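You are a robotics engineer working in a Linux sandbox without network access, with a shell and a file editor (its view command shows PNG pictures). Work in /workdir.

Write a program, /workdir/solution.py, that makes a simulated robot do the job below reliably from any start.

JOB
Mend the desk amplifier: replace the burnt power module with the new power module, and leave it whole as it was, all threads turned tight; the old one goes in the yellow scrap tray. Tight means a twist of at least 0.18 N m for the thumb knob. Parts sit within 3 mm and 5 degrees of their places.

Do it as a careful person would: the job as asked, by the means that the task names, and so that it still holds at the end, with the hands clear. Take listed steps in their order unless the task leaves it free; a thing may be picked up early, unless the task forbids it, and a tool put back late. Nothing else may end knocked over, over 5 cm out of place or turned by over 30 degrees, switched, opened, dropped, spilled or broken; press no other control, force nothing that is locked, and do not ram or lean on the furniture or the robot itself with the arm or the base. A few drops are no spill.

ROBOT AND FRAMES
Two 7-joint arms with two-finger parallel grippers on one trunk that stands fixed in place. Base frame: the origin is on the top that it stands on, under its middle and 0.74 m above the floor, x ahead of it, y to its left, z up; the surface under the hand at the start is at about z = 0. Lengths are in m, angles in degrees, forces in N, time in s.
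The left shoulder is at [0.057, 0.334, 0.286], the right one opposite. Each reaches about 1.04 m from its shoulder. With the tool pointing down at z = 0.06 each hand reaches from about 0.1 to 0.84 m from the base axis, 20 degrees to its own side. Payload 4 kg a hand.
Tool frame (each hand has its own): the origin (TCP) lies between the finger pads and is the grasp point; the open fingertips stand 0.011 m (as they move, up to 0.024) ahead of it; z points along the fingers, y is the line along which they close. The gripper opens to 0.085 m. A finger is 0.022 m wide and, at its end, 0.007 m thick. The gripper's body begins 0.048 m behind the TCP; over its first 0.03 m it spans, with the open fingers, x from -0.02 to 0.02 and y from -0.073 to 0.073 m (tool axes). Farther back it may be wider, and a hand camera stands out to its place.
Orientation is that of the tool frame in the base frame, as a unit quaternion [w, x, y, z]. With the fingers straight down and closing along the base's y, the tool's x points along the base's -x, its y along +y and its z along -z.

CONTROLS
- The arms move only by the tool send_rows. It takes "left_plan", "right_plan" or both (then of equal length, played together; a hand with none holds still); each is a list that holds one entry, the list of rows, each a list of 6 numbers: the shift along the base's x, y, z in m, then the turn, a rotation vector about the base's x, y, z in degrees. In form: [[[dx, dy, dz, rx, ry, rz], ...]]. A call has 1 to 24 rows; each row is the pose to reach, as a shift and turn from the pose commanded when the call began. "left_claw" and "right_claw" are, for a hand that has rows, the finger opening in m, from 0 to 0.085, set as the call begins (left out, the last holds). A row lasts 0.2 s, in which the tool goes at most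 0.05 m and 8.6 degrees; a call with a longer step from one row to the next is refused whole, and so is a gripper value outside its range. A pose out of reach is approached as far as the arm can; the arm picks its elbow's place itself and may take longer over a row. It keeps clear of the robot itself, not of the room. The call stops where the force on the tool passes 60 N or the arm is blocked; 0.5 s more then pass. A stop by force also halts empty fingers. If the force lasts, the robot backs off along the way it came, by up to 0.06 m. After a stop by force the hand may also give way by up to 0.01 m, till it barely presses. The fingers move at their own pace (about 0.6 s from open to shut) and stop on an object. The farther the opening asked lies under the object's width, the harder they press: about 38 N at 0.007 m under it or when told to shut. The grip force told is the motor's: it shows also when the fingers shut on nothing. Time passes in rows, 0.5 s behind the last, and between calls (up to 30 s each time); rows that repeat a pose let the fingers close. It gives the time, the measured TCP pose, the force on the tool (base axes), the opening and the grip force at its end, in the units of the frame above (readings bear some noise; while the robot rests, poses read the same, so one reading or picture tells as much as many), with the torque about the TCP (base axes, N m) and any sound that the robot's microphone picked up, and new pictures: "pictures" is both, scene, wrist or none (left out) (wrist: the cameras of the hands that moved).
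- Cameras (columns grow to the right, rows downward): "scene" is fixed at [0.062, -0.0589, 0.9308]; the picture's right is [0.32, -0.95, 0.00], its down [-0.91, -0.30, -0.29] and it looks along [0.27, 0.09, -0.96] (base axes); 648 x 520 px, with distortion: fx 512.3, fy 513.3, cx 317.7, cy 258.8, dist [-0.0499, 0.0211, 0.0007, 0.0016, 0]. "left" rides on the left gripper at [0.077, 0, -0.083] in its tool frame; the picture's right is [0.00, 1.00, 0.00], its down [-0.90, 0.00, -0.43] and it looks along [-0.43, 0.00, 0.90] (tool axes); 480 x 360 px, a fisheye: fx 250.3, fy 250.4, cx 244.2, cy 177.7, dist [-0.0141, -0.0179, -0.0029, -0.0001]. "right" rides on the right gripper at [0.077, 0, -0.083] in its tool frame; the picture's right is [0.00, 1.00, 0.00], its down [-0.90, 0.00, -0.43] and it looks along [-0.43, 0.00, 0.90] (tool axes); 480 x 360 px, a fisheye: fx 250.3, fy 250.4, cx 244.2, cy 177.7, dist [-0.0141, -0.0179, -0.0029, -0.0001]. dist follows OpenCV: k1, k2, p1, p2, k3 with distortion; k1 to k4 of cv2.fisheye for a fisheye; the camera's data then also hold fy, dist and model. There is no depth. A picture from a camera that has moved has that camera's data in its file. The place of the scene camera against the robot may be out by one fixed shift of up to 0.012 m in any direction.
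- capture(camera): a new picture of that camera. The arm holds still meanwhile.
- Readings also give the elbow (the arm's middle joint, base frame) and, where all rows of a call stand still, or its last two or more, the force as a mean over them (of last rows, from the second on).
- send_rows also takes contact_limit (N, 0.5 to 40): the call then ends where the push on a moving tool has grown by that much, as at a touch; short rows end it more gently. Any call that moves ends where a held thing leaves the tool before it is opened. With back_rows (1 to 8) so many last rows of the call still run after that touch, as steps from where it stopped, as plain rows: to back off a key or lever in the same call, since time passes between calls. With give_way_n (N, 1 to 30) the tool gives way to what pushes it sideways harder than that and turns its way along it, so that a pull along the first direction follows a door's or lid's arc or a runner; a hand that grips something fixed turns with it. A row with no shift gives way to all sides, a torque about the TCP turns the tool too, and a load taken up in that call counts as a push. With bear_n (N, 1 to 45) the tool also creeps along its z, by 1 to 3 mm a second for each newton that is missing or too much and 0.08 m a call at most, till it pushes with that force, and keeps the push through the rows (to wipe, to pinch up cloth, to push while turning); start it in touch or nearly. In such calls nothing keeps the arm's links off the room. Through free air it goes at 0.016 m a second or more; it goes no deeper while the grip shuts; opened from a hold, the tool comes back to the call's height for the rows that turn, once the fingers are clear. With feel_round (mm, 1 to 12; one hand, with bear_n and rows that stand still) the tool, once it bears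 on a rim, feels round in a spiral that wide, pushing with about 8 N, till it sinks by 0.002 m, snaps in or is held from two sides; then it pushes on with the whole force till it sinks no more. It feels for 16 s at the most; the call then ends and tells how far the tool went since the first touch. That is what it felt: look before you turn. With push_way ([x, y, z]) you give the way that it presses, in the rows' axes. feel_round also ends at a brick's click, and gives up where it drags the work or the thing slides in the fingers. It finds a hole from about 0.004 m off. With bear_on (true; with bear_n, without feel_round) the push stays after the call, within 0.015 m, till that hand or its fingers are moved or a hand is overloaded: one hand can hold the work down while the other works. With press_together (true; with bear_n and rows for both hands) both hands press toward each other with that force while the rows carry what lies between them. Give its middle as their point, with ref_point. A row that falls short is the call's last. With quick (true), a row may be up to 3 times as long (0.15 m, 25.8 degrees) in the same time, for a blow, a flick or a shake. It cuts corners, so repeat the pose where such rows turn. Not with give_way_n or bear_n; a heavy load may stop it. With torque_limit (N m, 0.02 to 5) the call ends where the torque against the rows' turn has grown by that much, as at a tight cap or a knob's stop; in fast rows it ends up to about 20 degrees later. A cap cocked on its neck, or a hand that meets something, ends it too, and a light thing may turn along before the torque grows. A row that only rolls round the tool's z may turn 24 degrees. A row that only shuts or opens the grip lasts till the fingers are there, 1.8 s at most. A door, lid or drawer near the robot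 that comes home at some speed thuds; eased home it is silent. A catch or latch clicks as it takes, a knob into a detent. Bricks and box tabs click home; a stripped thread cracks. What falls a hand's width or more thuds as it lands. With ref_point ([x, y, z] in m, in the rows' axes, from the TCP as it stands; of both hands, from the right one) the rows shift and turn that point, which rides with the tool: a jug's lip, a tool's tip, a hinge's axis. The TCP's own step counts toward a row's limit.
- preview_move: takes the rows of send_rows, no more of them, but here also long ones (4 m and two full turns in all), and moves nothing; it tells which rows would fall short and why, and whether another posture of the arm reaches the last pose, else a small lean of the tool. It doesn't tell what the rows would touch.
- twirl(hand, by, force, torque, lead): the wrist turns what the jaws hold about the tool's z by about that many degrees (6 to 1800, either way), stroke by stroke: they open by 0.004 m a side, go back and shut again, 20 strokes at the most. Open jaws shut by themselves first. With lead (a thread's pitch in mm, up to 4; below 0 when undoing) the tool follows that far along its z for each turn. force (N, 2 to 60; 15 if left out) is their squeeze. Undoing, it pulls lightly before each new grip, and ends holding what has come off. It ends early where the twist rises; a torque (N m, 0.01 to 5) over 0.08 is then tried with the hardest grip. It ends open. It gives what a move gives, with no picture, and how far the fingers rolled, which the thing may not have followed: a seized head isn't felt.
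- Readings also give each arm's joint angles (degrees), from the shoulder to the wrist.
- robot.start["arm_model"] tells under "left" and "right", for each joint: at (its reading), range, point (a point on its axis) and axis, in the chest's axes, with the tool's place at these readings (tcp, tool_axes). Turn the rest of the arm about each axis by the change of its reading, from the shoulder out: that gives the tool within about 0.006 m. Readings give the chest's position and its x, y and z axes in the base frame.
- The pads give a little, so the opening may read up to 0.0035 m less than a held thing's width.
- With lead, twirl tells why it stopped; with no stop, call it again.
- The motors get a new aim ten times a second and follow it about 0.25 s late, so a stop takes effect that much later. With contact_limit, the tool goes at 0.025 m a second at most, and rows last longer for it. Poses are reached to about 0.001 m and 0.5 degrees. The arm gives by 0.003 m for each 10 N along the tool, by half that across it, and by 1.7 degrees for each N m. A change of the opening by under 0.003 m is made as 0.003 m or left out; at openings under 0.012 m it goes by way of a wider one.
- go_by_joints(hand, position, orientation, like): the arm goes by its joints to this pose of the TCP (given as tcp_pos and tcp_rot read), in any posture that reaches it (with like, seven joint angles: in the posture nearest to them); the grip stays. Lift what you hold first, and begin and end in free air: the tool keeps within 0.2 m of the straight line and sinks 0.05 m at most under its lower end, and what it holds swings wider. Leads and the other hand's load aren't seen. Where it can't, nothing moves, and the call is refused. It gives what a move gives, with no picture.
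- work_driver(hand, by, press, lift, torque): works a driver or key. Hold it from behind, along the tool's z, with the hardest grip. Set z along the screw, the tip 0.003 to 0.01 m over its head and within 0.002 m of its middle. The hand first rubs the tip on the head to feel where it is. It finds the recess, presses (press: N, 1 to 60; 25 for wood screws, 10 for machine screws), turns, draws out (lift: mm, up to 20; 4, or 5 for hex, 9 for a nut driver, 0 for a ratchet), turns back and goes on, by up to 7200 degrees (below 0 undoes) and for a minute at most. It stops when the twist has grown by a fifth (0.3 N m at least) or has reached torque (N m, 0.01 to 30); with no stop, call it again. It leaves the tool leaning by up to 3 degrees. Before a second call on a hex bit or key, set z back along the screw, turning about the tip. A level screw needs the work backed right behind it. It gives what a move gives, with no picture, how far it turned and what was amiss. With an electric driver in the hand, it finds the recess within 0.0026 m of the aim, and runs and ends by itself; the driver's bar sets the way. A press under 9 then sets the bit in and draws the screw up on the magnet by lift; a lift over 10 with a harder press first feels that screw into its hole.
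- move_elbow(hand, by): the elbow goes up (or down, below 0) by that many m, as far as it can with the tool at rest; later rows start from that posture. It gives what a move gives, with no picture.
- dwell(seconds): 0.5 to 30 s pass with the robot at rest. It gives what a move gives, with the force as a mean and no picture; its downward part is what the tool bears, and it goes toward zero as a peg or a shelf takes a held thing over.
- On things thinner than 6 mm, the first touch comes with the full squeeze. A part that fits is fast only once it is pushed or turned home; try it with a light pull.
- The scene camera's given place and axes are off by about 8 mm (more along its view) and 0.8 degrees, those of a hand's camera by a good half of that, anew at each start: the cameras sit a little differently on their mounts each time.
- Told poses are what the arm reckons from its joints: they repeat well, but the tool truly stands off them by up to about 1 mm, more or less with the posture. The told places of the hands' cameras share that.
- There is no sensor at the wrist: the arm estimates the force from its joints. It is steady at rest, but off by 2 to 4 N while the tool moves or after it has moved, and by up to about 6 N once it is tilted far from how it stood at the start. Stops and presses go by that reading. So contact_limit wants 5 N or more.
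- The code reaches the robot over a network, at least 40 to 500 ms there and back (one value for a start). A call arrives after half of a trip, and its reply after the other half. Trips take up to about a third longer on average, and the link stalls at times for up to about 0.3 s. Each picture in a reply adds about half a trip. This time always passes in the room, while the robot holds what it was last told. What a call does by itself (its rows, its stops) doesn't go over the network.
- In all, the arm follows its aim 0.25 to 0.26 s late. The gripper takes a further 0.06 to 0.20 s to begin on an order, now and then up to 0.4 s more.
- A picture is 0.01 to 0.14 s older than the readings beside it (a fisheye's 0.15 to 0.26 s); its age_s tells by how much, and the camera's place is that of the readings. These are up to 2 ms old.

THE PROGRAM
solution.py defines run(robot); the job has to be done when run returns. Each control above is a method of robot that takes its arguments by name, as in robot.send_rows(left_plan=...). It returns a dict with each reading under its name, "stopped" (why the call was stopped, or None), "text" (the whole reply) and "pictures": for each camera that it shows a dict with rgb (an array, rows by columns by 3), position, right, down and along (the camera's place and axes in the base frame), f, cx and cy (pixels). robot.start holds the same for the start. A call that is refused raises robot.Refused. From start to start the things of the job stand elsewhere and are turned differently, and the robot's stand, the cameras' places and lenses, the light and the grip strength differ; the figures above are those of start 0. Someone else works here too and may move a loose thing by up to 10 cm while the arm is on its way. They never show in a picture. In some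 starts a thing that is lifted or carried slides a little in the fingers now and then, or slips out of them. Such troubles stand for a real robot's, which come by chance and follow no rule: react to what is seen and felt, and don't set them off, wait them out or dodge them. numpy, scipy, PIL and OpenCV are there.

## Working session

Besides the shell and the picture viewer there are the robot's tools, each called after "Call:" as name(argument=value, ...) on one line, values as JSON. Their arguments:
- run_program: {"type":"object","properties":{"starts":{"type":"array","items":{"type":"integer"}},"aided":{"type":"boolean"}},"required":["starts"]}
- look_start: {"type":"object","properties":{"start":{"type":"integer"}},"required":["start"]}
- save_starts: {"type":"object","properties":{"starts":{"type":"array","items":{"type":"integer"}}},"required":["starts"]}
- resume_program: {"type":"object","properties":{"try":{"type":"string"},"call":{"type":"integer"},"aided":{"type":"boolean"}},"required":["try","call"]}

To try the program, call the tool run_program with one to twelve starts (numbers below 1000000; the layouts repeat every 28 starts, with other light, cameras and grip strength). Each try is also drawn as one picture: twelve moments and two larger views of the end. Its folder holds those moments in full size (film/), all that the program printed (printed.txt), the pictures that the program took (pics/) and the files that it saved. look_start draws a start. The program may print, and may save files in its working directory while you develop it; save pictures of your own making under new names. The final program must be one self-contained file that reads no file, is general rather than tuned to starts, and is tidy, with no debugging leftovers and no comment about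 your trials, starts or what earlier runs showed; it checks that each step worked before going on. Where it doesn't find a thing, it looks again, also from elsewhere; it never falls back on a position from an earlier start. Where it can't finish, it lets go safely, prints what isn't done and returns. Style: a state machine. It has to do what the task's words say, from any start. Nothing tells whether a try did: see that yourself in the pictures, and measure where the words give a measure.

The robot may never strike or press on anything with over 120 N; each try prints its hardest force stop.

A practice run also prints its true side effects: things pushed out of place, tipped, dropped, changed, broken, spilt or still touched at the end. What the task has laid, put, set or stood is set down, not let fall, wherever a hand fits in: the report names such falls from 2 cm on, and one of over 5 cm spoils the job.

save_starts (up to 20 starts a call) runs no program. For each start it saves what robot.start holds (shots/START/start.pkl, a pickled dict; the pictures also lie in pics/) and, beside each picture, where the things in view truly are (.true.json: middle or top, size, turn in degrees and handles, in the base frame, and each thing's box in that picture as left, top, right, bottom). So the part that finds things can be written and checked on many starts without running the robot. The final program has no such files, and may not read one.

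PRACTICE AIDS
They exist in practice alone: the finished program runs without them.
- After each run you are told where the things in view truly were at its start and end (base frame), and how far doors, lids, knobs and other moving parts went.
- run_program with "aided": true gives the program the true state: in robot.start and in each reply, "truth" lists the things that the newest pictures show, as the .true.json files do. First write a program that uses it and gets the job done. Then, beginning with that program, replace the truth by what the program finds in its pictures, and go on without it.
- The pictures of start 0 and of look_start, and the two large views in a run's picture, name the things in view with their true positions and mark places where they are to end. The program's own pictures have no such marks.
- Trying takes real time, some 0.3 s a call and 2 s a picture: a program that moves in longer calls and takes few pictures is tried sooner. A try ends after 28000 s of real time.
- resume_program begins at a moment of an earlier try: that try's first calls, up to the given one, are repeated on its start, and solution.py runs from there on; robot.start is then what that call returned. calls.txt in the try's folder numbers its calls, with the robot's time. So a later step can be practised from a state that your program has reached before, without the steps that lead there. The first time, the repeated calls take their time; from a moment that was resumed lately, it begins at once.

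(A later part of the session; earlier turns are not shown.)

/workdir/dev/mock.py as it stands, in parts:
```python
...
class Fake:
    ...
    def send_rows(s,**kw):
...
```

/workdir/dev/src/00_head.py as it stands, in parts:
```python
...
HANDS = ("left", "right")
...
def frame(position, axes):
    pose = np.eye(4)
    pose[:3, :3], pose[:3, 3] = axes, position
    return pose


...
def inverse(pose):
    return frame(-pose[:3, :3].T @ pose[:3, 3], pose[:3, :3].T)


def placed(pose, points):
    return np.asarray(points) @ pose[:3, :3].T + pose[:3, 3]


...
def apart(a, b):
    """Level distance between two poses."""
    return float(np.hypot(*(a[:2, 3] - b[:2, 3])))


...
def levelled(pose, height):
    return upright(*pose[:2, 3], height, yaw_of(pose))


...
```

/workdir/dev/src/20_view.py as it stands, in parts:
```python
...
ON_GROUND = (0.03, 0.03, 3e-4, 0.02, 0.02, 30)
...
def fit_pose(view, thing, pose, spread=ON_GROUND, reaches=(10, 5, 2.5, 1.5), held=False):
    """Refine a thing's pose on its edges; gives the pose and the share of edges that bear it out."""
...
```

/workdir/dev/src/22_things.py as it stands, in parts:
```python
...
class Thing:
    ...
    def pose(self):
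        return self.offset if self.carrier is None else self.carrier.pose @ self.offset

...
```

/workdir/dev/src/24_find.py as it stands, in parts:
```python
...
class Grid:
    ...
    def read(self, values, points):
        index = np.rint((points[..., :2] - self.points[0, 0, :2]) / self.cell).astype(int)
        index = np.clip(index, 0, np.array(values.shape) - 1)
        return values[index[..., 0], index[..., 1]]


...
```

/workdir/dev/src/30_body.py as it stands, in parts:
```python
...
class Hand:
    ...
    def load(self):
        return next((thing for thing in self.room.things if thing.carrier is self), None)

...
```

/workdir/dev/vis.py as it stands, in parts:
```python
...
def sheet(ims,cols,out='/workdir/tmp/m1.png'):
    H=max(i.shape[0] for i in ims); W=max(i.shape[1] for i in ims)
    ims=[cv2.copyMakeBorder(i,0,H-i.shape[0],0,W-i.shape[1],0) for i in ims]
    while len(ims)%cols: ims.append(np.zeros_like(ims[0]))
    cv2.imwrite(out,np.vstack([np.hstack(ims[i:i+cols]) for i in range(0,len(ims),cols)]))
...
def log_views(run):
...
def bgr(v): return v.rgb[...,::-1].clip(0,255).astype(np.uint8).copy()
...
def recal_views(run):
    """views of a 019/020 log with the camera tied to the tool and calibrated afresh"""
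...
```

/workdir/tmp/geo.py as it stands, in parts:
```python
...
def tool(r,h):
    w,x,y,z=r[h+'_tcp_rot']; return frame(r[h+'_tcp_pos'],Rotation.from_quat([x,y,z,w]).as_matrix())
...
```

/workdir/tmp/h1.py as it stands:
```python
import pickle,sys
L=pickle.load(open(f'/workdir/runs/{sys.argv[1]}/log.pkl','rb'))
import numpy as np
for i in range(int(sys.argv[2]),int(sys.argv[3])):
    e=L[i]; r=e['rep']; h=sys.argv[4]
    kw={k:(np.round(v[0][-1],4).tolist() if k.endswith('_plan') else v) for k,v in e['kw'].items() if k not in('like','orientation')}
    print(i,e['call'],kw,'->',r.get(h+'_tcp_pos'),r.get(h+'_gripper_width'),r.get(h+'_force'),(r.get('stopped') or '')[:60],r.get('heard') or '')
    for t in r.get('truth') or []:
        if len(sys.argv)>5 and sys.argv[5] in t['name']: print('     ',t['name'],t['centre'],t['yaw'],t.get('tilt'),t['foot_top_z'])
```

```bash
cd /workdir && cat > tmp/c3.py <<'E'
import pickle,numpy as np,sys
np.set_printoptions(precision=1,suppress=True,linewidth=200)
for run in sys.argv[1:]:
  L=pickle.load(open(f'/workdir/runs/{run}/log.pkl','rb'))
  cmd={'left':None,'right':None}; last={}
  for i,e in enumerate(L):
    r=e['rep']; kw=e['kw']
    if 'left_tcp_pos' not in r: continue
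    out=''
    for h in cmd:
        m=np.array(r[h+'_tcp_pos'])
        if e['call']=='go_by_joints' and kw['hand']==h: cmd[h]=np.array(kw['position']); what='joints'
        elif e['call']=='send_rows' and h+'_plan' in kw:
            row=np.array(kw[h+'_plan'][0][-1][:3]); what='rows%d %s'%(len(kw[h+'_plan'][0]),row*1e3)+(' CL' if 'contact_limit' in kw else '')
            if cmd[h] is not None: cmd[h]=cmd[h]+row
            if r['stopped']: cmd[h]=None; print(i,r['stopped'])
        elif e['call']=='twirl' and kw['hand']==h: cmd[h]=None; what='twirl'
        else: what=None
        if cmd[h] is not None and m[2]<0.2 and (what or np.abs(m-last[h]).max()>0): print(i,h,what,'meas-cmd',(m-cmd[h])*1e3)
        last[h]=m
E
python3 tmp/c3.py 020_start3 | head -150
```

```text
12 left joints meas-cmd [-0.4  0.  -0.1]
14 left joints meas-cmd [-0.5 -0.1 -0.1]
16 left joints meas-cmd [-0.   0.1 -0.4]
29 right joints meas-cmd [-0.3  0.2  0.3]
31 right joints meas-cmd [ 0.4  0.1 -0.6]
33 right joints meas-cmd [ 0.3 -0.3 -0.4]
35 right None meas-cmd [ 0.2 -0.2 -0.4]
39 left joints meas-cmd [-0.8  0.7  1.1]
40 left rows1 [ 0.8 -0.7 -1.1] meas-cmd [-0.2  0.9  0.3]
42 left rows1 [-1.4 -0.3 -4.2] meas-cmd [ 0.4 -0.1  0.9]
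43 left rows1 [-0.7  1.  -0.6] meas-cmd [-0.5  0.3  0.3]
44 left rows1 [ 0.9 -0.4  0.6] meas-cmd [ 0.1  0.2 -0.4]
45 left rows9 [ -0.6   0.1 -24.3] CL meas-cmd [0.4 0.3 0.5]
51 left joints meas-cmd [-0.   0.2  0.1]
52 left joints meas-cmd [0.9 0.1 0.1]
53 left rows1 [-0.9 -0.1  0. ] meas-cmd [-0.1 -0.3 -0.2]
54 left rows17 [  1.    0.4 -82.8] CL meas-cmd [-0.3 -0.  -0. ]
55 stopped in row 15 (left hand): the force on the tool changed by as much as was asked; the commanded pose now lies on the row's line, as far along as the tool got
60 left joints meas-cmd [0.1 0.5 0.6]
61 left rows1 [-0.1 -0.5 -0.6] meas-cmd [ 0.4 -0.1 -0.1]
63 left rows4 [ -0.5   1.1 -47.3] meas-cmd [0.1 0.7 0.1]
65 left rows1 [ 0.5 -1.3 -5.2] meas-cmd [ 0.3 -0.2 -0.5]
66 left rows1 [-0.2  0.9  0.6] meas-cmd [0.3 0.2 0.1]
67 left rows1 [-0.  -0.3 -0.6] meas-cmd [0.3 0.6 0.5]
68 left rows9 [ -0.   -0.4 -25.4] CL meas-cmd [0.4 0.5 0.1]
69 left rows1 [0. 0. 0.] meas-cmd [0.5 0.5 0.4]
70 left rows11 [ 0.  0. 20.] meas-cmd [ 0.3  0.4 -0.4]
71 left rows6 [ 0.   0.  58.8] meas-cmd [ 0.6 -0.1  0.5]
73 left joints meas-cmd [ 0.3 -0.3  0.2]
74 left rows4 [ 27.2 -47.3   0. ] meas-cmd [ 0.6 -0.4  0.1]
75 left rows22 [  -0.3    0.1 -108. ] CL meas-cmd [ 0.   0.1 -0.5]
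76 stopped in row 14 (left hand): the force on the tool changed by as much as was asked; the commanded pose now lies on the row's line, as far along as the tool got
80 left joints meas-cmd [ 0.3  0.  -0.2]
86 right joints meas-cmd [ 0.1  0.3 -0.3]
87 right rows1 [-0.1 -0.3  0.3] meas-cmd [-0.   0.3 -0.7]
89 right rows1 [ 2.  -0.8  0.4] meas-cmd [-0.   0.1 -0.6]
91 right rows4 [  0.1  -0.2 -58.1] meas-cmd [-0.1 -0.3  0.4]
93 right rows1 [ 0.2  1.5 -6. ] meas-cmd [ 0.4 -0.3 -0.2]
94 right rows1 [-0.5 -0.1  0.6] meas-cmd [-0.2 -0.2 -0.3]
95 right rows1 [ 0.6 -0.1  0.1] meas-cmd [ 0.6 -0.1 -0.4]
96 right rows9 [ -0.7  -0.2 -24.9] CL meas-cmd [ 0.3 -0.5 -0.4]
97 right rows1 [0. 0. 0.] meas-cmd [ 0.5 -0.4 -0.2]
98 right rows11 [ 0.  0. 20.] meas-cmd [-0.1  0.2 -0. ]
99 right rows7 [ 0.   0.  67.8] meas-cmd [-0.  -0.3  0.4]
101 right joints meas-cmd [ 0.2  0.1 -0.1]
102 right rows1 [-0.2 -0.1  0.1] meas-cmd [ 0.   0.3 -0.4]
104 right rows1 [-3.1  1.6  1.7] meas-cmd [ 0.4 -0.3  0.1]
106 right rows3 [ -0.7   0.8 -30.8] meas-cmd [-0.   0.   0.4]
108 right rows1 [0.4 0.  0. ] meas-cmd [-0.2 -0.1  0.3]
109 right rows10 [  0.2   0.1 -48.2] CL meas-cmd [-0.1 -0.2 -0.7]
110 stopped in row 17 (right hand): the force on the tool changed by as much as was asked; the commanded pose now lies on the row's line, as far along as the tool got
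118 left joints meas-cmd [-0.9 -0.2 -0.2]
119 left joints meas-cmd [ 0.3 -0.  -0. ]
120 left rows1 [-0.3  0.   0. ] meas-cmd [ 0.5  0.1 -0.1]
122 left rows5 [  0.4  -0.7 -64.9] meas-cmd [-0.3  0.1  0.2]
124 left rows1 [ 1.1 -0.  -5.3] meas-cmd [ 0.1 -0.2 -0.1]
125 left rows1 [-0.4  0.3  0.3] meas-cmd [ 0.1  0.2 -0.2]
126 left rows9 [  0.1  -0.4 -24.9] CL meas-cmd [-0.2  0.6 -0.3]
127 left rows1 [0. 0. 0.] meas-cmd [-0.1  0.5 -0.1]
128 left rows11 [ 0.  0. 20.] meas-cmd [ 0.3 -0.1  0.2]
129 left rows8 [ 0.   0.  74.7] meas-cmd [ 0.2 -0.2  0.5]
131 left joints meas-cmd [-0.  -0.1  0.3]
132 left rows1 [ 0.   0.1 -0.3] meas-cmd [-0.  -0.3  0.6]
134 left rows1 [-1.1 -1.8  4.6] meas-cmd [-0.1  0.4 -0.2]
136 left rows3 [  0.2  -1.3 -36.7] meas-cmd [0.2 0.2 0.2]
138 left rows1 [ 0.4  0.5 -0.6] meas-cmd [-0.2 -0.3  0.6]
139 left rows1 [ 0.4  0.5 -0.4] meas-cmd [ 0.3 -0.4 -0.3]
140 left rows1 [-0.5  0.1  0.9] meas-cmd [ 0.4  0.3 -0. ]
141 left rows3 [ -0.1  -0.7 -30.2] meas-cmd [-0.2 -0.4  0.3]
142 left rows1 [ 0.5  0.6 -0.3] meas-cmd [ 0.3 -0.6  0.7]
143 left rows1 [-0.5  0.2 -0.4] meas-cmd [ 0.3 -0.1  0.5]
144 stopped in row 18 (left hand): the force on the tool changed by as much as was asked; the commanded pose now lies on the row's line, as far along as the tool got
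145 stopped in row 18 (left hand): the force on the tool changed by as much as was asked; the commanded pose now lies on the row's line, as far along as the tool got
150 left joints meas-cmd [ 0.8 -0.1 -0.4]
151 left rows1 [-0.8  0.1  0.4] meas-cmd [0.2 0.3 0.6]
153 left rows7 [  0.9  -0.6 -91. ] meas-cmd [-1.   0.1 -0.1]
155 left rows1 [ 1.5  0.1 -4.3] meas-cmd [-0.2 -0.1 -0.4]
156 left rows1 [-0.7  0.2  0.3] meas-cmd [ 0.6 -0.4 -0.3]
157 left rows1 [-0.8  0.3 -0.1] meas-cmd [-0.5 -0.2 -0.5]
158 left rows9 [  1.1  -0.3 -24.8] CL meas-cmd [-0.5 -0.4 -0.2]
159 left rows1 [0. 0. 0.] meas-cmd [-0.2 -0.4  0.2]
160 left rows10 [ 0.  0. 20.] meas-cmd [-0.1  0.2  0.3]
161 left rows10 [ 0.   0.  99.9] meas-cmd [ 0.2 -0.3  0.7]
163 left joints meas-cmd [-0.1  0.2  0.1]
164 left rows1 [ 0.1 -0.2 -0.1] meas-cmd [-0.1  0.2 -0.2]
166 left rows4 [-50.2 -21.4   7.2] meas-cmd [-0.1 -0.5 -0.3]
167 left rows1 [-0.   0.7  0. ] meas-cmd [ 0.4 -0.5  0.2]
168 left rows1 [-0.5 -0.  -0.5] meas-cmd [ 0.3  0.5 -0. ]
169 left rows3 [  0.1  -1.  -39.8] meas-cmd [ 0.5  0.1 -0.4]
170 left rows1 [-0.1  0.5  0.4] meas-cmd [0.1 0.6 0.1]
171 left rows1 [ 0.4 -0.5 -0.6] meas-cmd [0.3 0.1 0.5]
172 stopped in row 24 (left hand): the force on the tool changed by as much as was asked; the commanded pose now lies on the row's line, as far along as the tool got
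177 left joints meas-cmd [-0.1  0.1 -0.2]
178 left rows1 [ 0.1 -0.1  0.2] meas-cmd [ 0.1  0.2 -0.6]
180 left rows5 [  0.8   0.9 -64.6] meas-cmd [ 0.   0.5 -0.9]
182 left rows1 [ 0.9 -0.4 -4.7] meas-cmd [ 0.6 -0.3  0.1]
183 left rows1 [-0.6  0.7 -1. ] meas-cmd [-0.1 -0.  -0. ]
184 left rows1 [ 0.7 -0.3  0.1] meas-cmd [ 0.1  0.5 -0.1]
185 left rows9 [ -0.2  -0.6 -24.9] CL meas-cmd [ 0.1  0.5 -0.6]
186 left rows1 [0. 0. 0.] meas-cmd [ 0.7 -0.7  0.6]
187 left rows11 [ 0.  0. 20.] meas-cmd [ 0.2  0.  -0.4]
188 left rows8 [ 0.  0. 76.] meas-cmd [ 0.5 -0.6  0.2]
190 left joints meas-cmd [-0.3 -0.2 -0. ]
191 left rows1 [ 0.5  0.5 -8.3] meas-cmd [-0.2  0.2  0. ]
193 left rows1 [ 0.6 -0.6 -9.6] meas-cmd [ 0.7  0.5 -0.4]
194 left rows1 [-0.9 -0.3  0.4] meas-cmd [ 0.2  0.1 -0.6]
195 left rows1 [0.5 0.4 0.2] meas-cmd [-0.2 -0.5  0.3]
196 stopped in row 14 (left hand): the force on the tool changed by as much as was asked; the commanded pose now lies on the row's line, as far along as the tool got
204 right joints meas-cmd [-0.3  0.4 -0.4]
205 right rows1 [ 0.4 -0.5  0.4] meas-cmd [-0.4 -0.  -0.6]
207 right rows1 [ 0.9  0.6 -4.8] meas-cmd [-0.2 -0.2  0.1]
208 right rows1 [-0.2  0.2 -0.7] meas-cmd [ 0.1 -0.3 -0.4]
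209 right rows1 [-0.3  0.2  0.5] meas-cmd [-0.2  0.3  0.2]
210 right rows9 [  0.3  -0.6 -25.6] CL meas-cmd [0.1 0.3 0.4]
```

```bash
cd /workdir && cat > tmp/c4.py <<'E'
exec(open('/workdir/dev/vis.py').read())
def commanded(run):
  L=pickle.load(open(f'/workdir/runs/{run}/log.pkl','rb')); cmd={'left':None,'right':None}; out={}
  for i,e in enumerate(L):
    r=e['rep']; kw=e['kw']
    for h in cmd:
        if 'left_tcp_pos' not in r: continue
        if e['call']=='go_by_joints' and kw['hand']==h:
            w,x,y,z=kw['orientation']; cmd[h]=frame(kw['position'],Rotation.from_quat([x,y,z,w]).as_matrix())
        elif e['call']=='send_rows' and h+'_plan' in kw:
            row=np.array(kw[h+'_plan'][0][-1])
            if cmd[h] is not None: cmd[h]=frame(cmd[h][:3,3]+row[:3],Rotation.from_rotvec(row[3:],degrees=True).as_matrix()@cmd[h][:3,:3])
            if r['stopped']: cmd[h]=None
        elif e['call']=='twirl' and kw['hand']==h: cmd[h]=None
    out[i]=dict(cmd)
  return out
if __name__=='__main__':
  X=[];Y=[];X2=[]
  for run in ['020_start%d'%k for k in (1,3,5,8,9,10,12,14,16)]:
    VV=recal_views(run); C=commanded(run); prev=None
    for v in VV:
        c=C[v.call][v.hand.name]
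        if c is None or v.tag=='SURVEY': prev=None; continue
        lid,case=v.things['lid'],v.things['amplifier']
        face=lid if lid.carrier is case else case
        if apart(v.tool,case.pose)>0.07 or getattr(lid.carrier,'name','')==v.hand.name and apart(v.tool,case.pose)<0.02: prev=None; continue
        p,s=fit_pose(v,face,levelled(face.pose,face.pose[2,3]))
        if s<0.85: prev=None; continue
        # displacement of the thing implied if the camera was really at the commanded pose
        d=placed(c@inverse(v.tool),p[:3,3])-p[:3,3]
        if prev and prev[0]==v.hand.name and prev[1] is not None and prev[1]==face.name and v.call-prev[2]<=3:
            X.append((d-prev[4])[:2]); Y.append((p[:3,3]-prev[3])[:2]); X2.append(abs(v.tool[2,3]-prev[5]))
        prev=(v.hand.name,face.name,v.call,p[:3,3],d,v.tool[2,3])
  X,Y,X2=np.array(X)*1e3,np.array(Y)*1e3,np.array(X2)
  for m in (X2<0.01,X2>0.01):
    x,y=X[m].ravel(),Y[m].ravel(); print(m.sum(),'sd told',y.std().round(2),'sd commanded',(y+x).std().round(2),'slope',(-(x@y)/(x@x)).round(2),'sd x',x.std().round(2))
E
python3 tmp/c4.py
```

```text
16 sd told 0.33 sd commanded 0.75 slope -0.05 sd x 0.63
27 sd told 0.33 sd commanded 0.76 slope 0.04 sd x 0.72
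```

```bash
cd /workdir && cat > tmp/c5.py <<'E'
exec(open('/workdir/dev/vis.py').read())
R={k:[] for k in 'abc'}
for run in ['020_start%d'%k for k in (1,3,5,8,9,10,12,14,16)]:
    VV=recal_views(run); raw={v.call:v.tool for v in log_views(run)}; prev=None
    lens={h:[inverse(v.tool)@v.told for v in VV if v.hand.name==h] for h in HANDS}
    lens={h:frame(np.mean([m[:3,3] for m in l],0),Rotation.from_matrix([m[:3,:3] for m in l]).mean().as_matrix()) for h,l in lens.items()}
    for v in VV:
        if v.tag=='SURVEY': prev=None; continue
        lid,case=v.things['lid'],v.things['amplifier']
        face=lid if lid.carrier is case else case
        if apart(v.tool,case.pose)>0.07 or getattr(lid.carrier,'name','')==v.hand.name and apart(v.tool,case.pose)<0.02: prev=None; continue
        p,s=fit_pose(v,face,levelled(face.pose,face.pose[2,3]))
        if s<0.85: prev=None; continue
        cb=raw[v.call]@lens[v.hand.name]; cc=frame(cb[:3,3],v.told[:3,:3]); t0=v.told; P={'a':p[:2,3]}
        for k,c in (('b',cb),('c',cc)):
            v.told=c; P[k]=fit_pose(v,face,levelled(p,face.pose[2,3]),ON_GROUND,(2.5,1.5))[0][:2,3]
        if prev and prev[0]==v.hand.name and prev[1]==face.name and v.call-prev[2]<=3:
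            for k in R: R[k].append(P[k]-prev[3][k])
        prev=(v.hand.name,face.name,v.call,P)
for k in R: print(k,len(R[k]),(np.array(R[k])*1e3).std().round(2))
E
python3 tmp/c5.py; for r in runs/020_*; do echo $r $(awk '/===== KNOB_ON/{f=1} /===== TIGHTEN/{f=0} f&&/contact 8/{printf "%s ",$6}' $r/printed.txt) '| lid' $(awk '/===== LID_ON/{f=1} /===== KNOB_ON/{f=0} f&&/contact 8/{printf "%s ",$6}' $r/printed.txt | cut -c1-60) '| mod'  $(awk '/===== NEW_IN/{f=1} /===== LID_ON/{f=0} f&&/contact 8/{printf "%s ",$6}' $r/printed.txt| cut -c1-60); done
```

```text
a 43 0.34
b 43 0.28
c 43 0.34
runs/020_start1 0.1033 0.1043 0.1042 0.1043 0.0980 | lid 0.0776 | mod 0.0550
runs/020_start10 0.1046 0.1044 0.1046 0.1044 0.0983 | lid 0.0779 | mod 0.0608 0.0540
runs/020_start11 | lid | mod
runs/020_start12 0.0975 | lid 0.0778 | mod 0.0545
runs/020_start14 0.1041 0.0981 | lid 0.0777 | mod 0.0544
runs/020_start16 0.0978 | lid 0.0965 0.0965 0.0964 0.0961 0.0961 0.0965 0.0966 0.0962 0.08 | mod 0.0544
runs/020_start21 | lid 0.0841 0.0840 0.0840 0.0877 | mod 0.0549
runs/020_start3 0.0988 | lid 0.0853 | mod 0.0593
runs/020_start5 0.0978 | lid 0.0778 | mod 0.0547
runs/020_start6 0.1044 0.1046 0.1045 0.1046 0.1043 0.1043 0.1042 0.1042 0.1043 0.1044 0.1043 0.1044 0.1043 0.0980 | lid 0.0773 | mod 0.0544
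runs/020_start8 0.1040 0.1037 0.1037 0.1037 0.1037 0.1040 0.1039 0.1038 0.1039 0.1037 0.1036 0.1038 0.0975 | lid 0.0777 | mod 0.0543
runs/020_start9 0.1045 0.1044 0.1047 0.1045 0.1044 0.1044 0.1045 0.1044 0.1045 0.1044 0.1043 0.1044 0.0984 | lid 0.0777 | mod 0.0541
```

```bash
cd /workdir && grep -n "track . z0.160 amplifier" runs/020_start*/printed.txt | cut -c1-130; python3 - <<'E'
exec(open('/workdir/dev/vis.py').read())
ims=[]
for k in (11,3,21,6,14,16):
    V=[v for v in log_views('020_start%d'%k) if v.tag=='LID_OFF' and abs(v.tool[2,3]-0.16)<0.002]
    v=V[-1]; ims.append(bgr(v))
sheet(ims,3)
E
```

```text
runs/020_start10/printed.txt:19:[81 371s]   track l z0.160 amplifier s0.98 (0.2072 0.0094 0.0000) y-126.1 t0.0 err(-0.3 1.3 0.0) -
runs/020_start12/printed.txt:19:[80 394s]   track l z0.160 amplifier s0.99 (0.1768 -0.0301 0.0000) y-131.2 t0.0 err(0.1 -1.5 0.0) 
runs/020_start14/printed.txt:19:[80 369s]   track l z0.160 amplifier s0.95 (0.1800 0.0058 0.0000) y-79.8 t0.0 err(0.0 -1.0 0.0) 0 
runs/020_start16/printed.txt:21:[84 373s]   track r z0.160 amplifier s0.48 (0.1751 -0.0244 0.0000) y-46.1 t0.0 err(1.0 3.3 0.0) -0
runs/020_start21/printed.txt:21:[89 414s]   track r z0.160 amplifier s1.00 (0.2138 -0.0479 0.0000) y77.4 t0.0 err(-1.0 -0.1 0.0) -
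runs/020_start3/printed.txt:19:[81 374s]   track l z0.160 amplifier s0.94 (0.1975 -0.0057 0.0000) y-66.9 t0.0 err(-0.4 -0.3 0.0) 0
runs/020_start5/printed.txt:19:[81 390s]   track l z0.160 amplifier s0.99 (0.1901 0.0190 0.0000) y-104.1 t0.0 err(0.0 0.1 0.0) -0 
runs/020_start6/printed.txt:20:[82 391s]   track l z0.160 amplifier s0.98 (0.2184 0.0217 0.0000) y-90.4 t0.0 err(1.3 3.4 0.0) 1 ti
runs/020_start8/printed.txt:19:[80 374s]   track l z0.160 amplifier s0.98 (0.2028 0.0181 0.0000) y-116.8 t0.0 err(-0.9 -0.7 0.0) 0
runs/020_start9/printed.txt:19:[81 383s]   track l z0.160 amplifier s0.97 (0.2599 0.0074 0.0000) y-117.3 t0.0 err(0.1 1.1 0.0) -0 
```

View /workdir/tmp/m1.png

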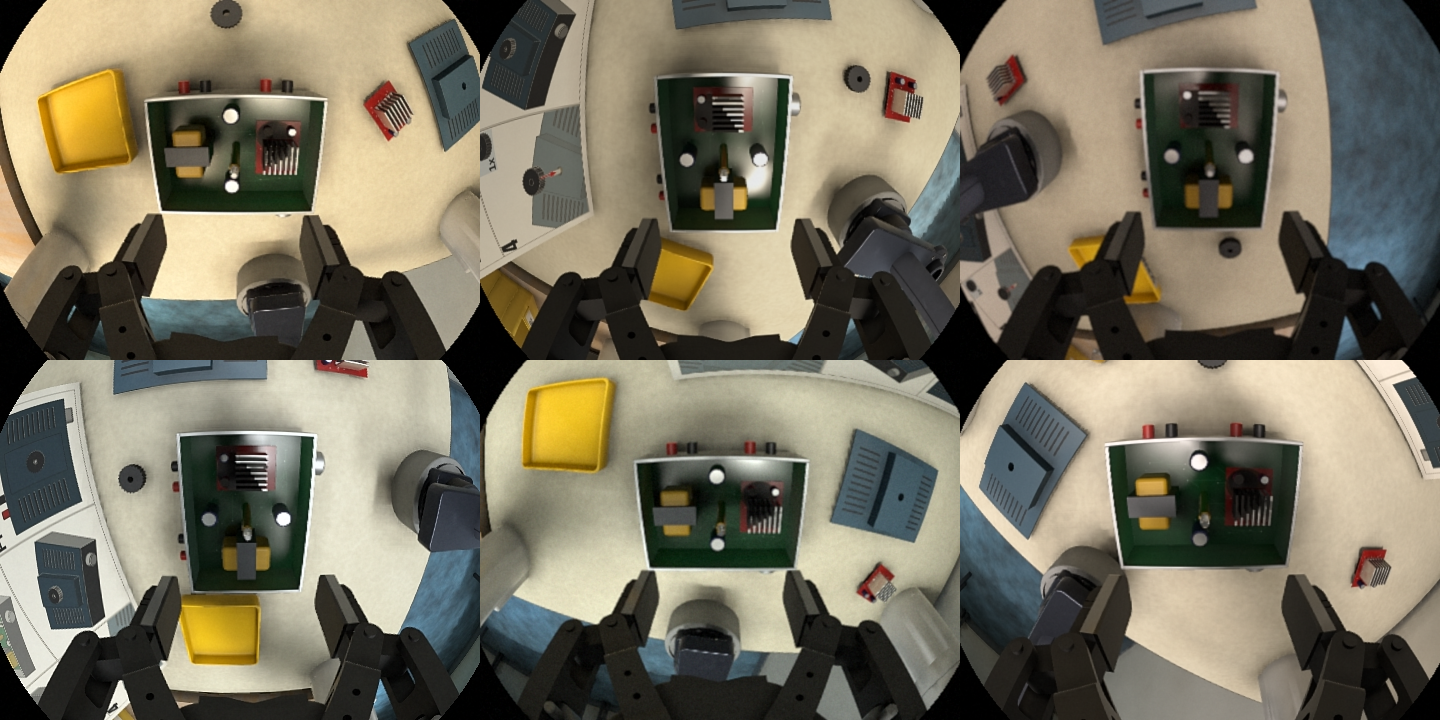

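```bash
cd /workdir && grep -n -A12 "===== KNOB_ON" runs/020_start9/printed.txt | cut -c1-150; python3 tmp/h1.py 020_start9 186 204 left | cut -c1-200; sed -n 186,200p runs/020_start9/calls.txt | cut -c1-150
```

```text
85:[233 627s] ===== KNOB_ON
86-[233 627s]   pick thumb knob left (0.3690 -0.1197 0.0000) y0.2 t0.0 err(1.9 -0.7 0.0) 0 tilt 0 grip (0.0000 0.0000 0.0245) y-0.0 t0.0 gap 0.014
87-[237 632s]   track l z0.120 thumb knob s0.98 (0.3685 -0.1196 0.0000) y0.2 t0.0 err(1.5 -0.7 0.0) 0 tilt 0
88-[239 634s]   track l z0.054 thumb knob s0.70 (0.3696 -0.1195 0.0000) y0.2 t0.0 err(2.6 -0.5 0.0) 0 tilt 0
89-[247 645s]   load thumb knob s0.67 change [ 1.6  0.2 -1.9] [-0.1 -0.3 -0. ] err(4.1 -0.6 -1.7) 0 tilt 2
90-[250 656s]   load thumb knob s0.47 change [ 0.2 -0.2  0.4] [0.1 0.  0. ] err(3.7 1.6 -1.5) -0 tilt 2
91-[250 656s]   track l z0.122 lid s0.89 (0.2598 0.0077 0.0420) y62.6 t0.0 err(0.1 -0.8 0.0) -0 tilt 0
92-[254 662s]   contact 8 z 0.1045 load z 0.0777 [0.8, 0.6, 2.1]
93-[259 668s]   contact 8 z 0.1044 load z 0.0776 [0.0, 0.7, 0.7]
94-[264 674s]   contact 8 z 0.1047 load z 0.0779 [0.8, 0.2, 0.3]
95-[269 679s]   contact 8 z 0.1045 load z 0.0777 [-0.1, 0.1, -0.5]
96-[274 685s]   contact 8 z 0.1044 load z 0.0776 [1.0, 0.2, -0.6]
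97-[279 691s]   contact 8 z 0.1044 load z 0.0776 [0.5, -0.3, -0.1]
186 go_by_joints {'hand': 'right', 'position': [0.23664533462461762, -0.025875048400894107, 0.13874284211912719]} -> [0.3847, 0.3176, 0.7583] 0.0481 [5.2, -1.1, -2.0]  
187 send_rows {'right_plan': [0.0002, 0.0003, 0.0004, -0.0744, -0.1383, -0.1351]} -> [0.3847, 0.3176, 0.7583] 0.0481 [5.3, -1.1, -1.9]  
188 capture {'camera': 'right'} -> None None None  
189 send_rows {'right_plan': [-0.0007, -0.0025, -0.0399, -0.1356, 0.0505, -0.2999]} -> [0.3847, 0.3176, 0.7583] 0.0481 [5.3, -1.0, -2.0]  
190 capture {'camera': 'right'} -> None None None  
191 send_rows {'right_plan': [0.0001, 0.0009, 0.0005, 0.1024, 0.4139, 0.2568]} -> [0.3847, 0.3176, 0.7583] 0.0481 [5.2, -1.0, -2.0]  
192 send_rows {'right_plan': [0.0001, -0.0006, -0.0006, -0.1328, 0.1384, 0.0994]} -> [0.3847, 0.3176, 0.7583] 0.0481 [5.2, -1.1, -2.0]  
193 send_rows {'right_plan': [-0.0001, 0.0005, 0.0003, 0.1628, -0.3507, -0.3155]} -> [0.3847, 0.3176, 0.7583] 0.0481 [5.2, -1.0, -2.0]  
194 send_rows {'right_plan': [0.0002, -0.001, -0.0296, 0.1021, 0.4142, 0.1977]} -> [0.3847, 0.3176, 0.7583] 0.0481 [5.2, -1.0, -2.0]  
195 send_rows {'right_plan': [-0.0, 0.0008, 0.0002, -0.1715, -0.019, 0.099]} -> [0.3847, 0.3176, 0.7583] 0.0481 [5.2, -1.1, -2.0]  
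196 send_rows {'right_plan': [-0.0001, -0.0012, -0.0011, 0.1628, -0.3507, -0.3155]} -> [0.3847, 0.3176, 0.7583] 0.0481 [5.2, -1.1, -2.0]  
197 send_rows {'right_plan': [-0.0002, 0.0007, -0.0259, -0.1715, -0.019, 0.099], 'contact_limit': 8} -> [0.3847, 0.3176, 0.7583] 0.0481 [5.2, -1.0, -2.0] stopped in row 17 (right hand): the force on t
198 send_rows {'right_plan': [0.0, 0.0, -0.012, 0.0, 0.0, 0.0], 'contact_limit': 18} -> [0.3847, 0.3176, 0.7583] 0.0481 [5.3, -1.1, -2.0] stopped in row 16 (right hand): the force on the tool change s
199 send_rows {'right_plan': [0.0, 0.0, 0.0, 0.0, 0.0, 0.0], 'right_claw': 0.044} -> [0.3847, 0.3176, 0.7583] 0.0481 [5.3, -1.1, -2.0]  
200 send_rows {'right_plan': [0.0, 0.0, 0.0764, 0.0, 0.0, 0.0]} -> [0.3847, 0.3176, 0.7583] 0.0481 [5.3, -1.1, -2.0]  
201 capture {'camera': 'right'} -> None None None  
202 send_rows {'left_plan': [0.0, 0.0, 0.0, 0.0, 0.0, 0.0], 'left_claw': 0.075} -> [0.3847, 0.3176, 0.7583] 0.0749 [5.2, -1.0, -2.0]  
203 go_by_joints {'hand': 'right', 'position': [0.4582046877258954, -0.09270334566210281, 0.43137911238763604]} -> [0.3847, 0.3176, 0.7582] 0.0749 [5.2, -1.0, -2.0]  
186 560.6 s go_by_joints
187 561.4 s send_rows
188 561.5 s capture
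189 562.8 s send_rows
190 562.9 s capture
191 563.8 s send_rows
192 564.6 s send_rows
193 565.4 s send_rows
194 566.4 s send_rows
195 567.2 s send_rows
196 568.0 s send_rows
197 572.0 s send_rows
198 575.7 s send_rows
199 576.7 s send_rows
200 578.9 s send_rows
```

```bash
cd /workdir && grep -A12 "===== KNOB_ON" runs/020_start5/printed.txt | cut -c1-150; cat > solution.py <<'E'
import numpy as np
def run(robot):
    r = robot.start
    h = 'left' if r['left_tcp_pos'][2] < 0.2 else 'right'
    home = np.array(r[h + '_tcp_pos']); print(h, home)
    def go(p, n=2, **k):
        nonlocal r
        d = np.array(p) - r[h + '_tcp_pos']
        r = robot.send_rows(**{h + '_plan': [np.linspace(0, [*d, 0, 0, 0], n + 1)[1:].tolist()]}, **k)
    def show(tag):
        T = {t['name']: t for t in r.get('truth') or []}
        print(tag, '%.0fs' % r['clock'], ((np.array(r[h + '_tcp_pos']) - home) * 1e3).round(1), r[h + '_force'], r['stopped'], r.get('heard'), [(T[n]['centre'], T[n].get('tilt')) for n in ('thumb knob', 'amplifier lid') if n in T])
    for k, (rad, ang, mm) in enumerate([(2, 0, 4), (2, 120, 4), (3, 240, 4), (1.5, 60, 4), (3.5, 180, 5), (2.5, 300, 3)]):
        off = np.array([np.cos(np.radians(ang)), np.sin(np.radians(ang)), 0]) * rad * 1e-3
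        go(home + off)
        go(home + off - [0, 0, 0.02], 16, contact_limit=8); show('contact %s %s' % (rad, ang))
        r = robot.send_rows(**{h + '_plan': [[[0.0] * 6] * 2]}, bear_n=9, feel_round=mm); show('  felt')
        print('   ', ' | '.join(x for x in r['text'].split('\n') if not x.startswith(('clock', 'left_', 'right_', 'chest', 'picture', 'truth')))[:400])
        go([*r[h + '_tcp_pos'][:2], home[2]], 6); show('  up')
E
```

```text
[170 526s] ===== KNOB_ON
[170 526s]   pick thumb knob left (0.3090 -0.0242 0.0000) y0.0 t0.0 err(-0.0 -0.2 0.0) 0 tilt 0 grip (0.0000 0.0000 0.0245) y-0.0 t0.0 gap 0.014
[174 530s]   track l z0.119 thumb knob s0.98 (0.3096 -0.0246 0.0000) y-0.0 t0.0 err(0.6 -0.6 0.0) -0 tilt 0
[176 532s]   track l z0.054 thumb knob s0.68 (0.3093 -0.0242 0.0000) y-0.0 t0.0 err(0.3 -0.2 0.0) 0 tilt 0
[184 544s]   load thumb knob s0.60 change [ 1.5  0.  -1.4] [-0.  -0.1 -0. ] err(2.0 0.0 -0.8) 0 tilt 1
[187 556s]   load thumb knob s0.56 change [-0.3  0.1  1.4] [-0.1 -0.2 -0. ] err(2.1 -0.4 -0.0) -0 tilt 1
[187 556s]   track l z0.120 lid s0.98 (0.1899 0.0187 0.0420) y76.2 t0.0 err(-0.3 0.0 0.0) -1 tilt 0
[191 562s]   contact 8 z 0.0978 load z 0.0737 [-6.7, -1.5, 1.5]
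[194 587s] ===== TIGHTEN
[201 598s]   track r z0.127 lid s0.95 (0.1909 0.0190 0.0420) y76.7 t0.0 err(0.1 -0.8 0.0) -0 tilt 0
   [207 747s twirl] fingers rolled: 821.0 | strokes: 7 | stopped: the twist at the wrist rose to the torque asked for
[207 747s]   twirl right 1831.0 z 0.0919 [ 70.7  27.    1.9 118.5  -1.6  33.9 -64.8]
[210 750s]   track r z0.131 lid s0.98 (0.1911 0.0182 0.0420) y76.6 t0.0 err(-0.5 -1.3 0.0) -0 tilt 0
```

Call:
resume_program(try="020_start5", call=190, aided=true)

```text
start 5: the program ran to its end; ended at 631 s after 24 calls; force stops 0; side effects: amp knob is still touched; picture: runs/021_start5/film.png
truly, at the start (base frame, m): amplifier case middle [0.19, 0.019, 0.04], turned -104.0 degrees; amplifier lid middle [0.19, 0.019, 0.055], turned -104.0 degrees; new power module middle [0.219, -0.153, 0.018], turned -98.0 degrees; thumb knob middle [0.19, 0.019, 0.075], turned -104.0 degrees; scrap tray top [0.25, 0.195, 0.004], turned -90.0 degrees; lid middle [0.42, 0.47, 0.23], turned -70.0 degrees; leaflet middle [0.468, -0.036, 0.133], turned -75.0 degrees; water bottle middle [0.42, 0.47, 0.127], turned -70.0 degrees; yellow scrap tray middle [0.25, 0.195, 0.012], turned -90.0 degrees; mug middle [0.28, 0.48, 0.068], turned -120.0 degrees
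truly, at the end (base frame, m): amplifier case middle [0.185, 0.024, 0.04], turned -103.0 degrees; amplifier lid middle [0.186, 0.024, 0.055], turned -103.0 degrees; new power module middle [0.177, -0.015, 0.025], turned -103.0 degrees; thumb knob middle [0.193, 0.014, 0.095], turned -113.0 degrees; burnt power module middle [0.251, 0.197, 0.022], turned -90.0 degrees; scrap tray top [0.25, 0.195, 0.004], turned -90.0 degrees; yellow scrap tray middle [0.25, 0.195, 0.012], turned -90.0 degrees; leaflet middle [0.468, -0.036, 0.133], turned -75.0 degrees
truly, parts that move: kitchen scale tare button slides from 0 (shut) to 2 (open) mm: -0 at the start, -0 to -0 on the way, -0 at the end
row's line, as far along as the tool got None [([0.192, 0.022, 0.087], 0), ([0.189, 0.021, 0.055], 0)]
  felt 599s [ -2.7   0.7 -14. ] [-2.2, 0.9, 1.5] stopped in row 2 (left hand): it sank and bears again, or is held from two sides; the commanded pose is now the measured one None [([0.189, 0.021, 0.081], 0), ([0.189, 0.022, 0.055], 0)]
    left joints allow a turn about the tool's z of: [340.0, -140.0] | the left tool went since the first touch: [-0.0032, -0.0001, -0.006] | stopped in row 2 (left hand): it sank and bears again, or is held from two sides; the commanded pose is now the measured one
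  up 601s [-2.2  0.9  0.5] [-1.8, 0.3, 0.5] None None [([0.189, 0.022, 0.095], 0), ([0.189, 0.022, 0.055], 0)]
contact 3.5 180 605s [ -3.    0.7 -13.9] [-0.3, 3.1, 0.8] stopped in row 12 (left hand): the force on the tool changed by as much as was asked; the commanded pose now lies on the row's line, as far along as the tool got None [([0.188, 0.021, 0.081], 0), ([0.188, 0.022, 0.055], 0)]
  felt 611s [ -1.    3.3 -14.2] [2.1, 6.2, 1.6] stopped in row 2 (left hand): it sank and bears again, or is held from two sides; the commanded pose is now the measured one None [([0.19, 0.024, 0.081], 0), ([0.19, 0.024, 0.055], 0)]
    left joints allow a turn about the tool's z of: [340.0, -140.0] | the left tool went since the first touch: [0.002, 0.0027, -0.0004] | stopped in row 2 (left hand): it sank and bears again, or is held from two sides; the commanded pose is now the measured one
  up 613s [-2.8  0.7 -0.3] [-1.6, 0.5, 1.2] None None [([0.188, 0.021, 0.095], 0), ([0.187, 0.023, 0.055], 0)]
contact 2.5 300 617s [ 1.6 -2.2 -8.4] [-2.6, 2.2, 2.3] stopped in row 11 (left hand): the force on the tool changed by as much as was asked; the commanded pose now lies on the row's line, as far along as the tool got None [([0.193, 0.018, 0.087], 0), ([0.187, 0.023, 0.055], 0)]
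  felt 630s [  1.2  -5.1 -12.2] [-0.6, 4.2, 3.6] stopped in row 2 (left hand): it sank and bears again, or is held from two sides; the commanded pose is now the measured one None [([0.192, 0.015, 0.083], 1), ([0.186, 0.024, 0.055], 0)]
    left joints allow a turn about the tool's z of: [340.0, -140.0] | the left tool went since the first touch: [-0.0004, -0.0026, -0.0038] | stopped in row 2 (left hand): it sank and bears again, or is held from two sides; the commanded pose is now the measured one
  up 631s [ 1.8 -6.5 -0.1] [-0.9, 0.2, -0.2] None None [([0.193, 0.014, 0.095], 1), ([0.186, 0.024, 0.055], 0)]
```

```bash
cd /workdir && cut -c1-330 runs/021_start5/printed.txt | grep -v "joints allow" | sed 's/stopped in row.*None/ /' 
```

```text
left [0.1906 0.0203 0.1118]
contact 2 0 562s [ 2.7 -0.8 -7.7] [-1.9, 1.0, 1.6]   [([0.194, 0.02, 0.087], 1), ([0.19, 0.019, 0.055], 0)]
  felt 568s [ -1.6  -1.2 -13.6] [-3.9, 0.1, 2.3]   [([0.19, 0.019, 0.081], 0), ([0.19, 0.02, 0.055], 0)]
  up 570s [-2.1 -0.9 -0.3] [-2.8, 1.8, 1.3] None None [([0.189, 0.02, 0.095], 0), ([0.19, 0.02, 0.055], 0)]
contact 2 120 574s [-0.7  1.4 -7.3] [-2.4, 1.0, 1.8]   [([0.191, 0.022, 0.087], 0), ([0.19, 0.02, 0.055], 0)]
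  felt 577s [ -1.9  -0.8 -13.9] [-2.4, -0.5, 0.5]   [([0.19, 0.02, 0.081], 0), ([0.189, 0.02, 0.055], 0)]
  up 579s [-1.8 -1.   0.5] [-2.0, 1.4, 1.9] None None [([0.19, 0.02, 0.095], 0), ([0.189, 0.021, 0.055], 0)]
contact 3 240 583s [-1.6 -2.4 -7.7] [-2.1, 1.7, 0.7]   [([0.19, 0.018, 0.087], 0), ([0.189, 0.021, 0.055], 0)]
  felt 587s [ -2.2   0.3 -14.1] [-2.1, 2.1, 0.8]   [([0.189, 0.021, 0.081], 0), ([0.189, 0.021, 0.055], 0)]
  up 589s [-2.   0.3  0.2] [-2.8, 0.5, 0.2] None None [([0.189, 0.021, 0.095], 0), ([0.189, 0.021, 0.055], 0)]
contact 1.5 60 592s [ 0.6  0.9 -7.7] [-2.2, 0.5, 2.1]   [([0.192, 0.022, 0.087], 0), ([0.189, 0.021, 0.055], 0)]
  felt 599s [ -2.7   0.7 -14. ] [-2.2, 0.9, 1.5]   [([0.189, 0.021, 0.081], 0), ([0.189, 0.022, 0.055], 0)]
  up 601s [-2.2  0.9  0.5] [-1.8, 0.3, 0.5] None None [([0.189, 0.022, 0.095], 0), ([0.189, 0.022, 0.055], 0)]
contact 3.5 180 605s [ -3.    0.7 -13.9] [-0.3, 3.1, 0.8]   [([0.188, 0.021, 0.081], 0), ([0.188, 0.022, 0.055], 0)]
  felt 611s [ -1.    3.3 -14.2] [2.1, 6.2, 1.6]   [([0.19, 0.024, 0.081], 0), ([0.19, 0.024, 0.055], 0)]
  up 613s [-2.8  0.7 -0.3] [-1.6, 0.5, 1.2] None None [([0.188, 0.021, 0.095], 0), ([0.187, 0.023, 0.055], 0)]
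contact 2.5 300 617s [ 1.6 -2.2 -8.4] [-2.6, 2.2, 2.3]   [([0.193, 0.018, 0.087], 0), ([0.187, 0.023, 0.055], 0)]
  felt 630s [  1.2  -5.1 -12.2] [-0.6, 4.2, 3.6]   [([0.192, 0.015, 0.083], 1), ([0.186, 0.024, 0.055], 0)]
  up 631s [ 1.8 -6.5 -0.1] [-0.9, 0.2, -0.2] None None [([0.193, 0.014, 0.095], 1), ([0.186, 0.024, 0.055], 0)]
```

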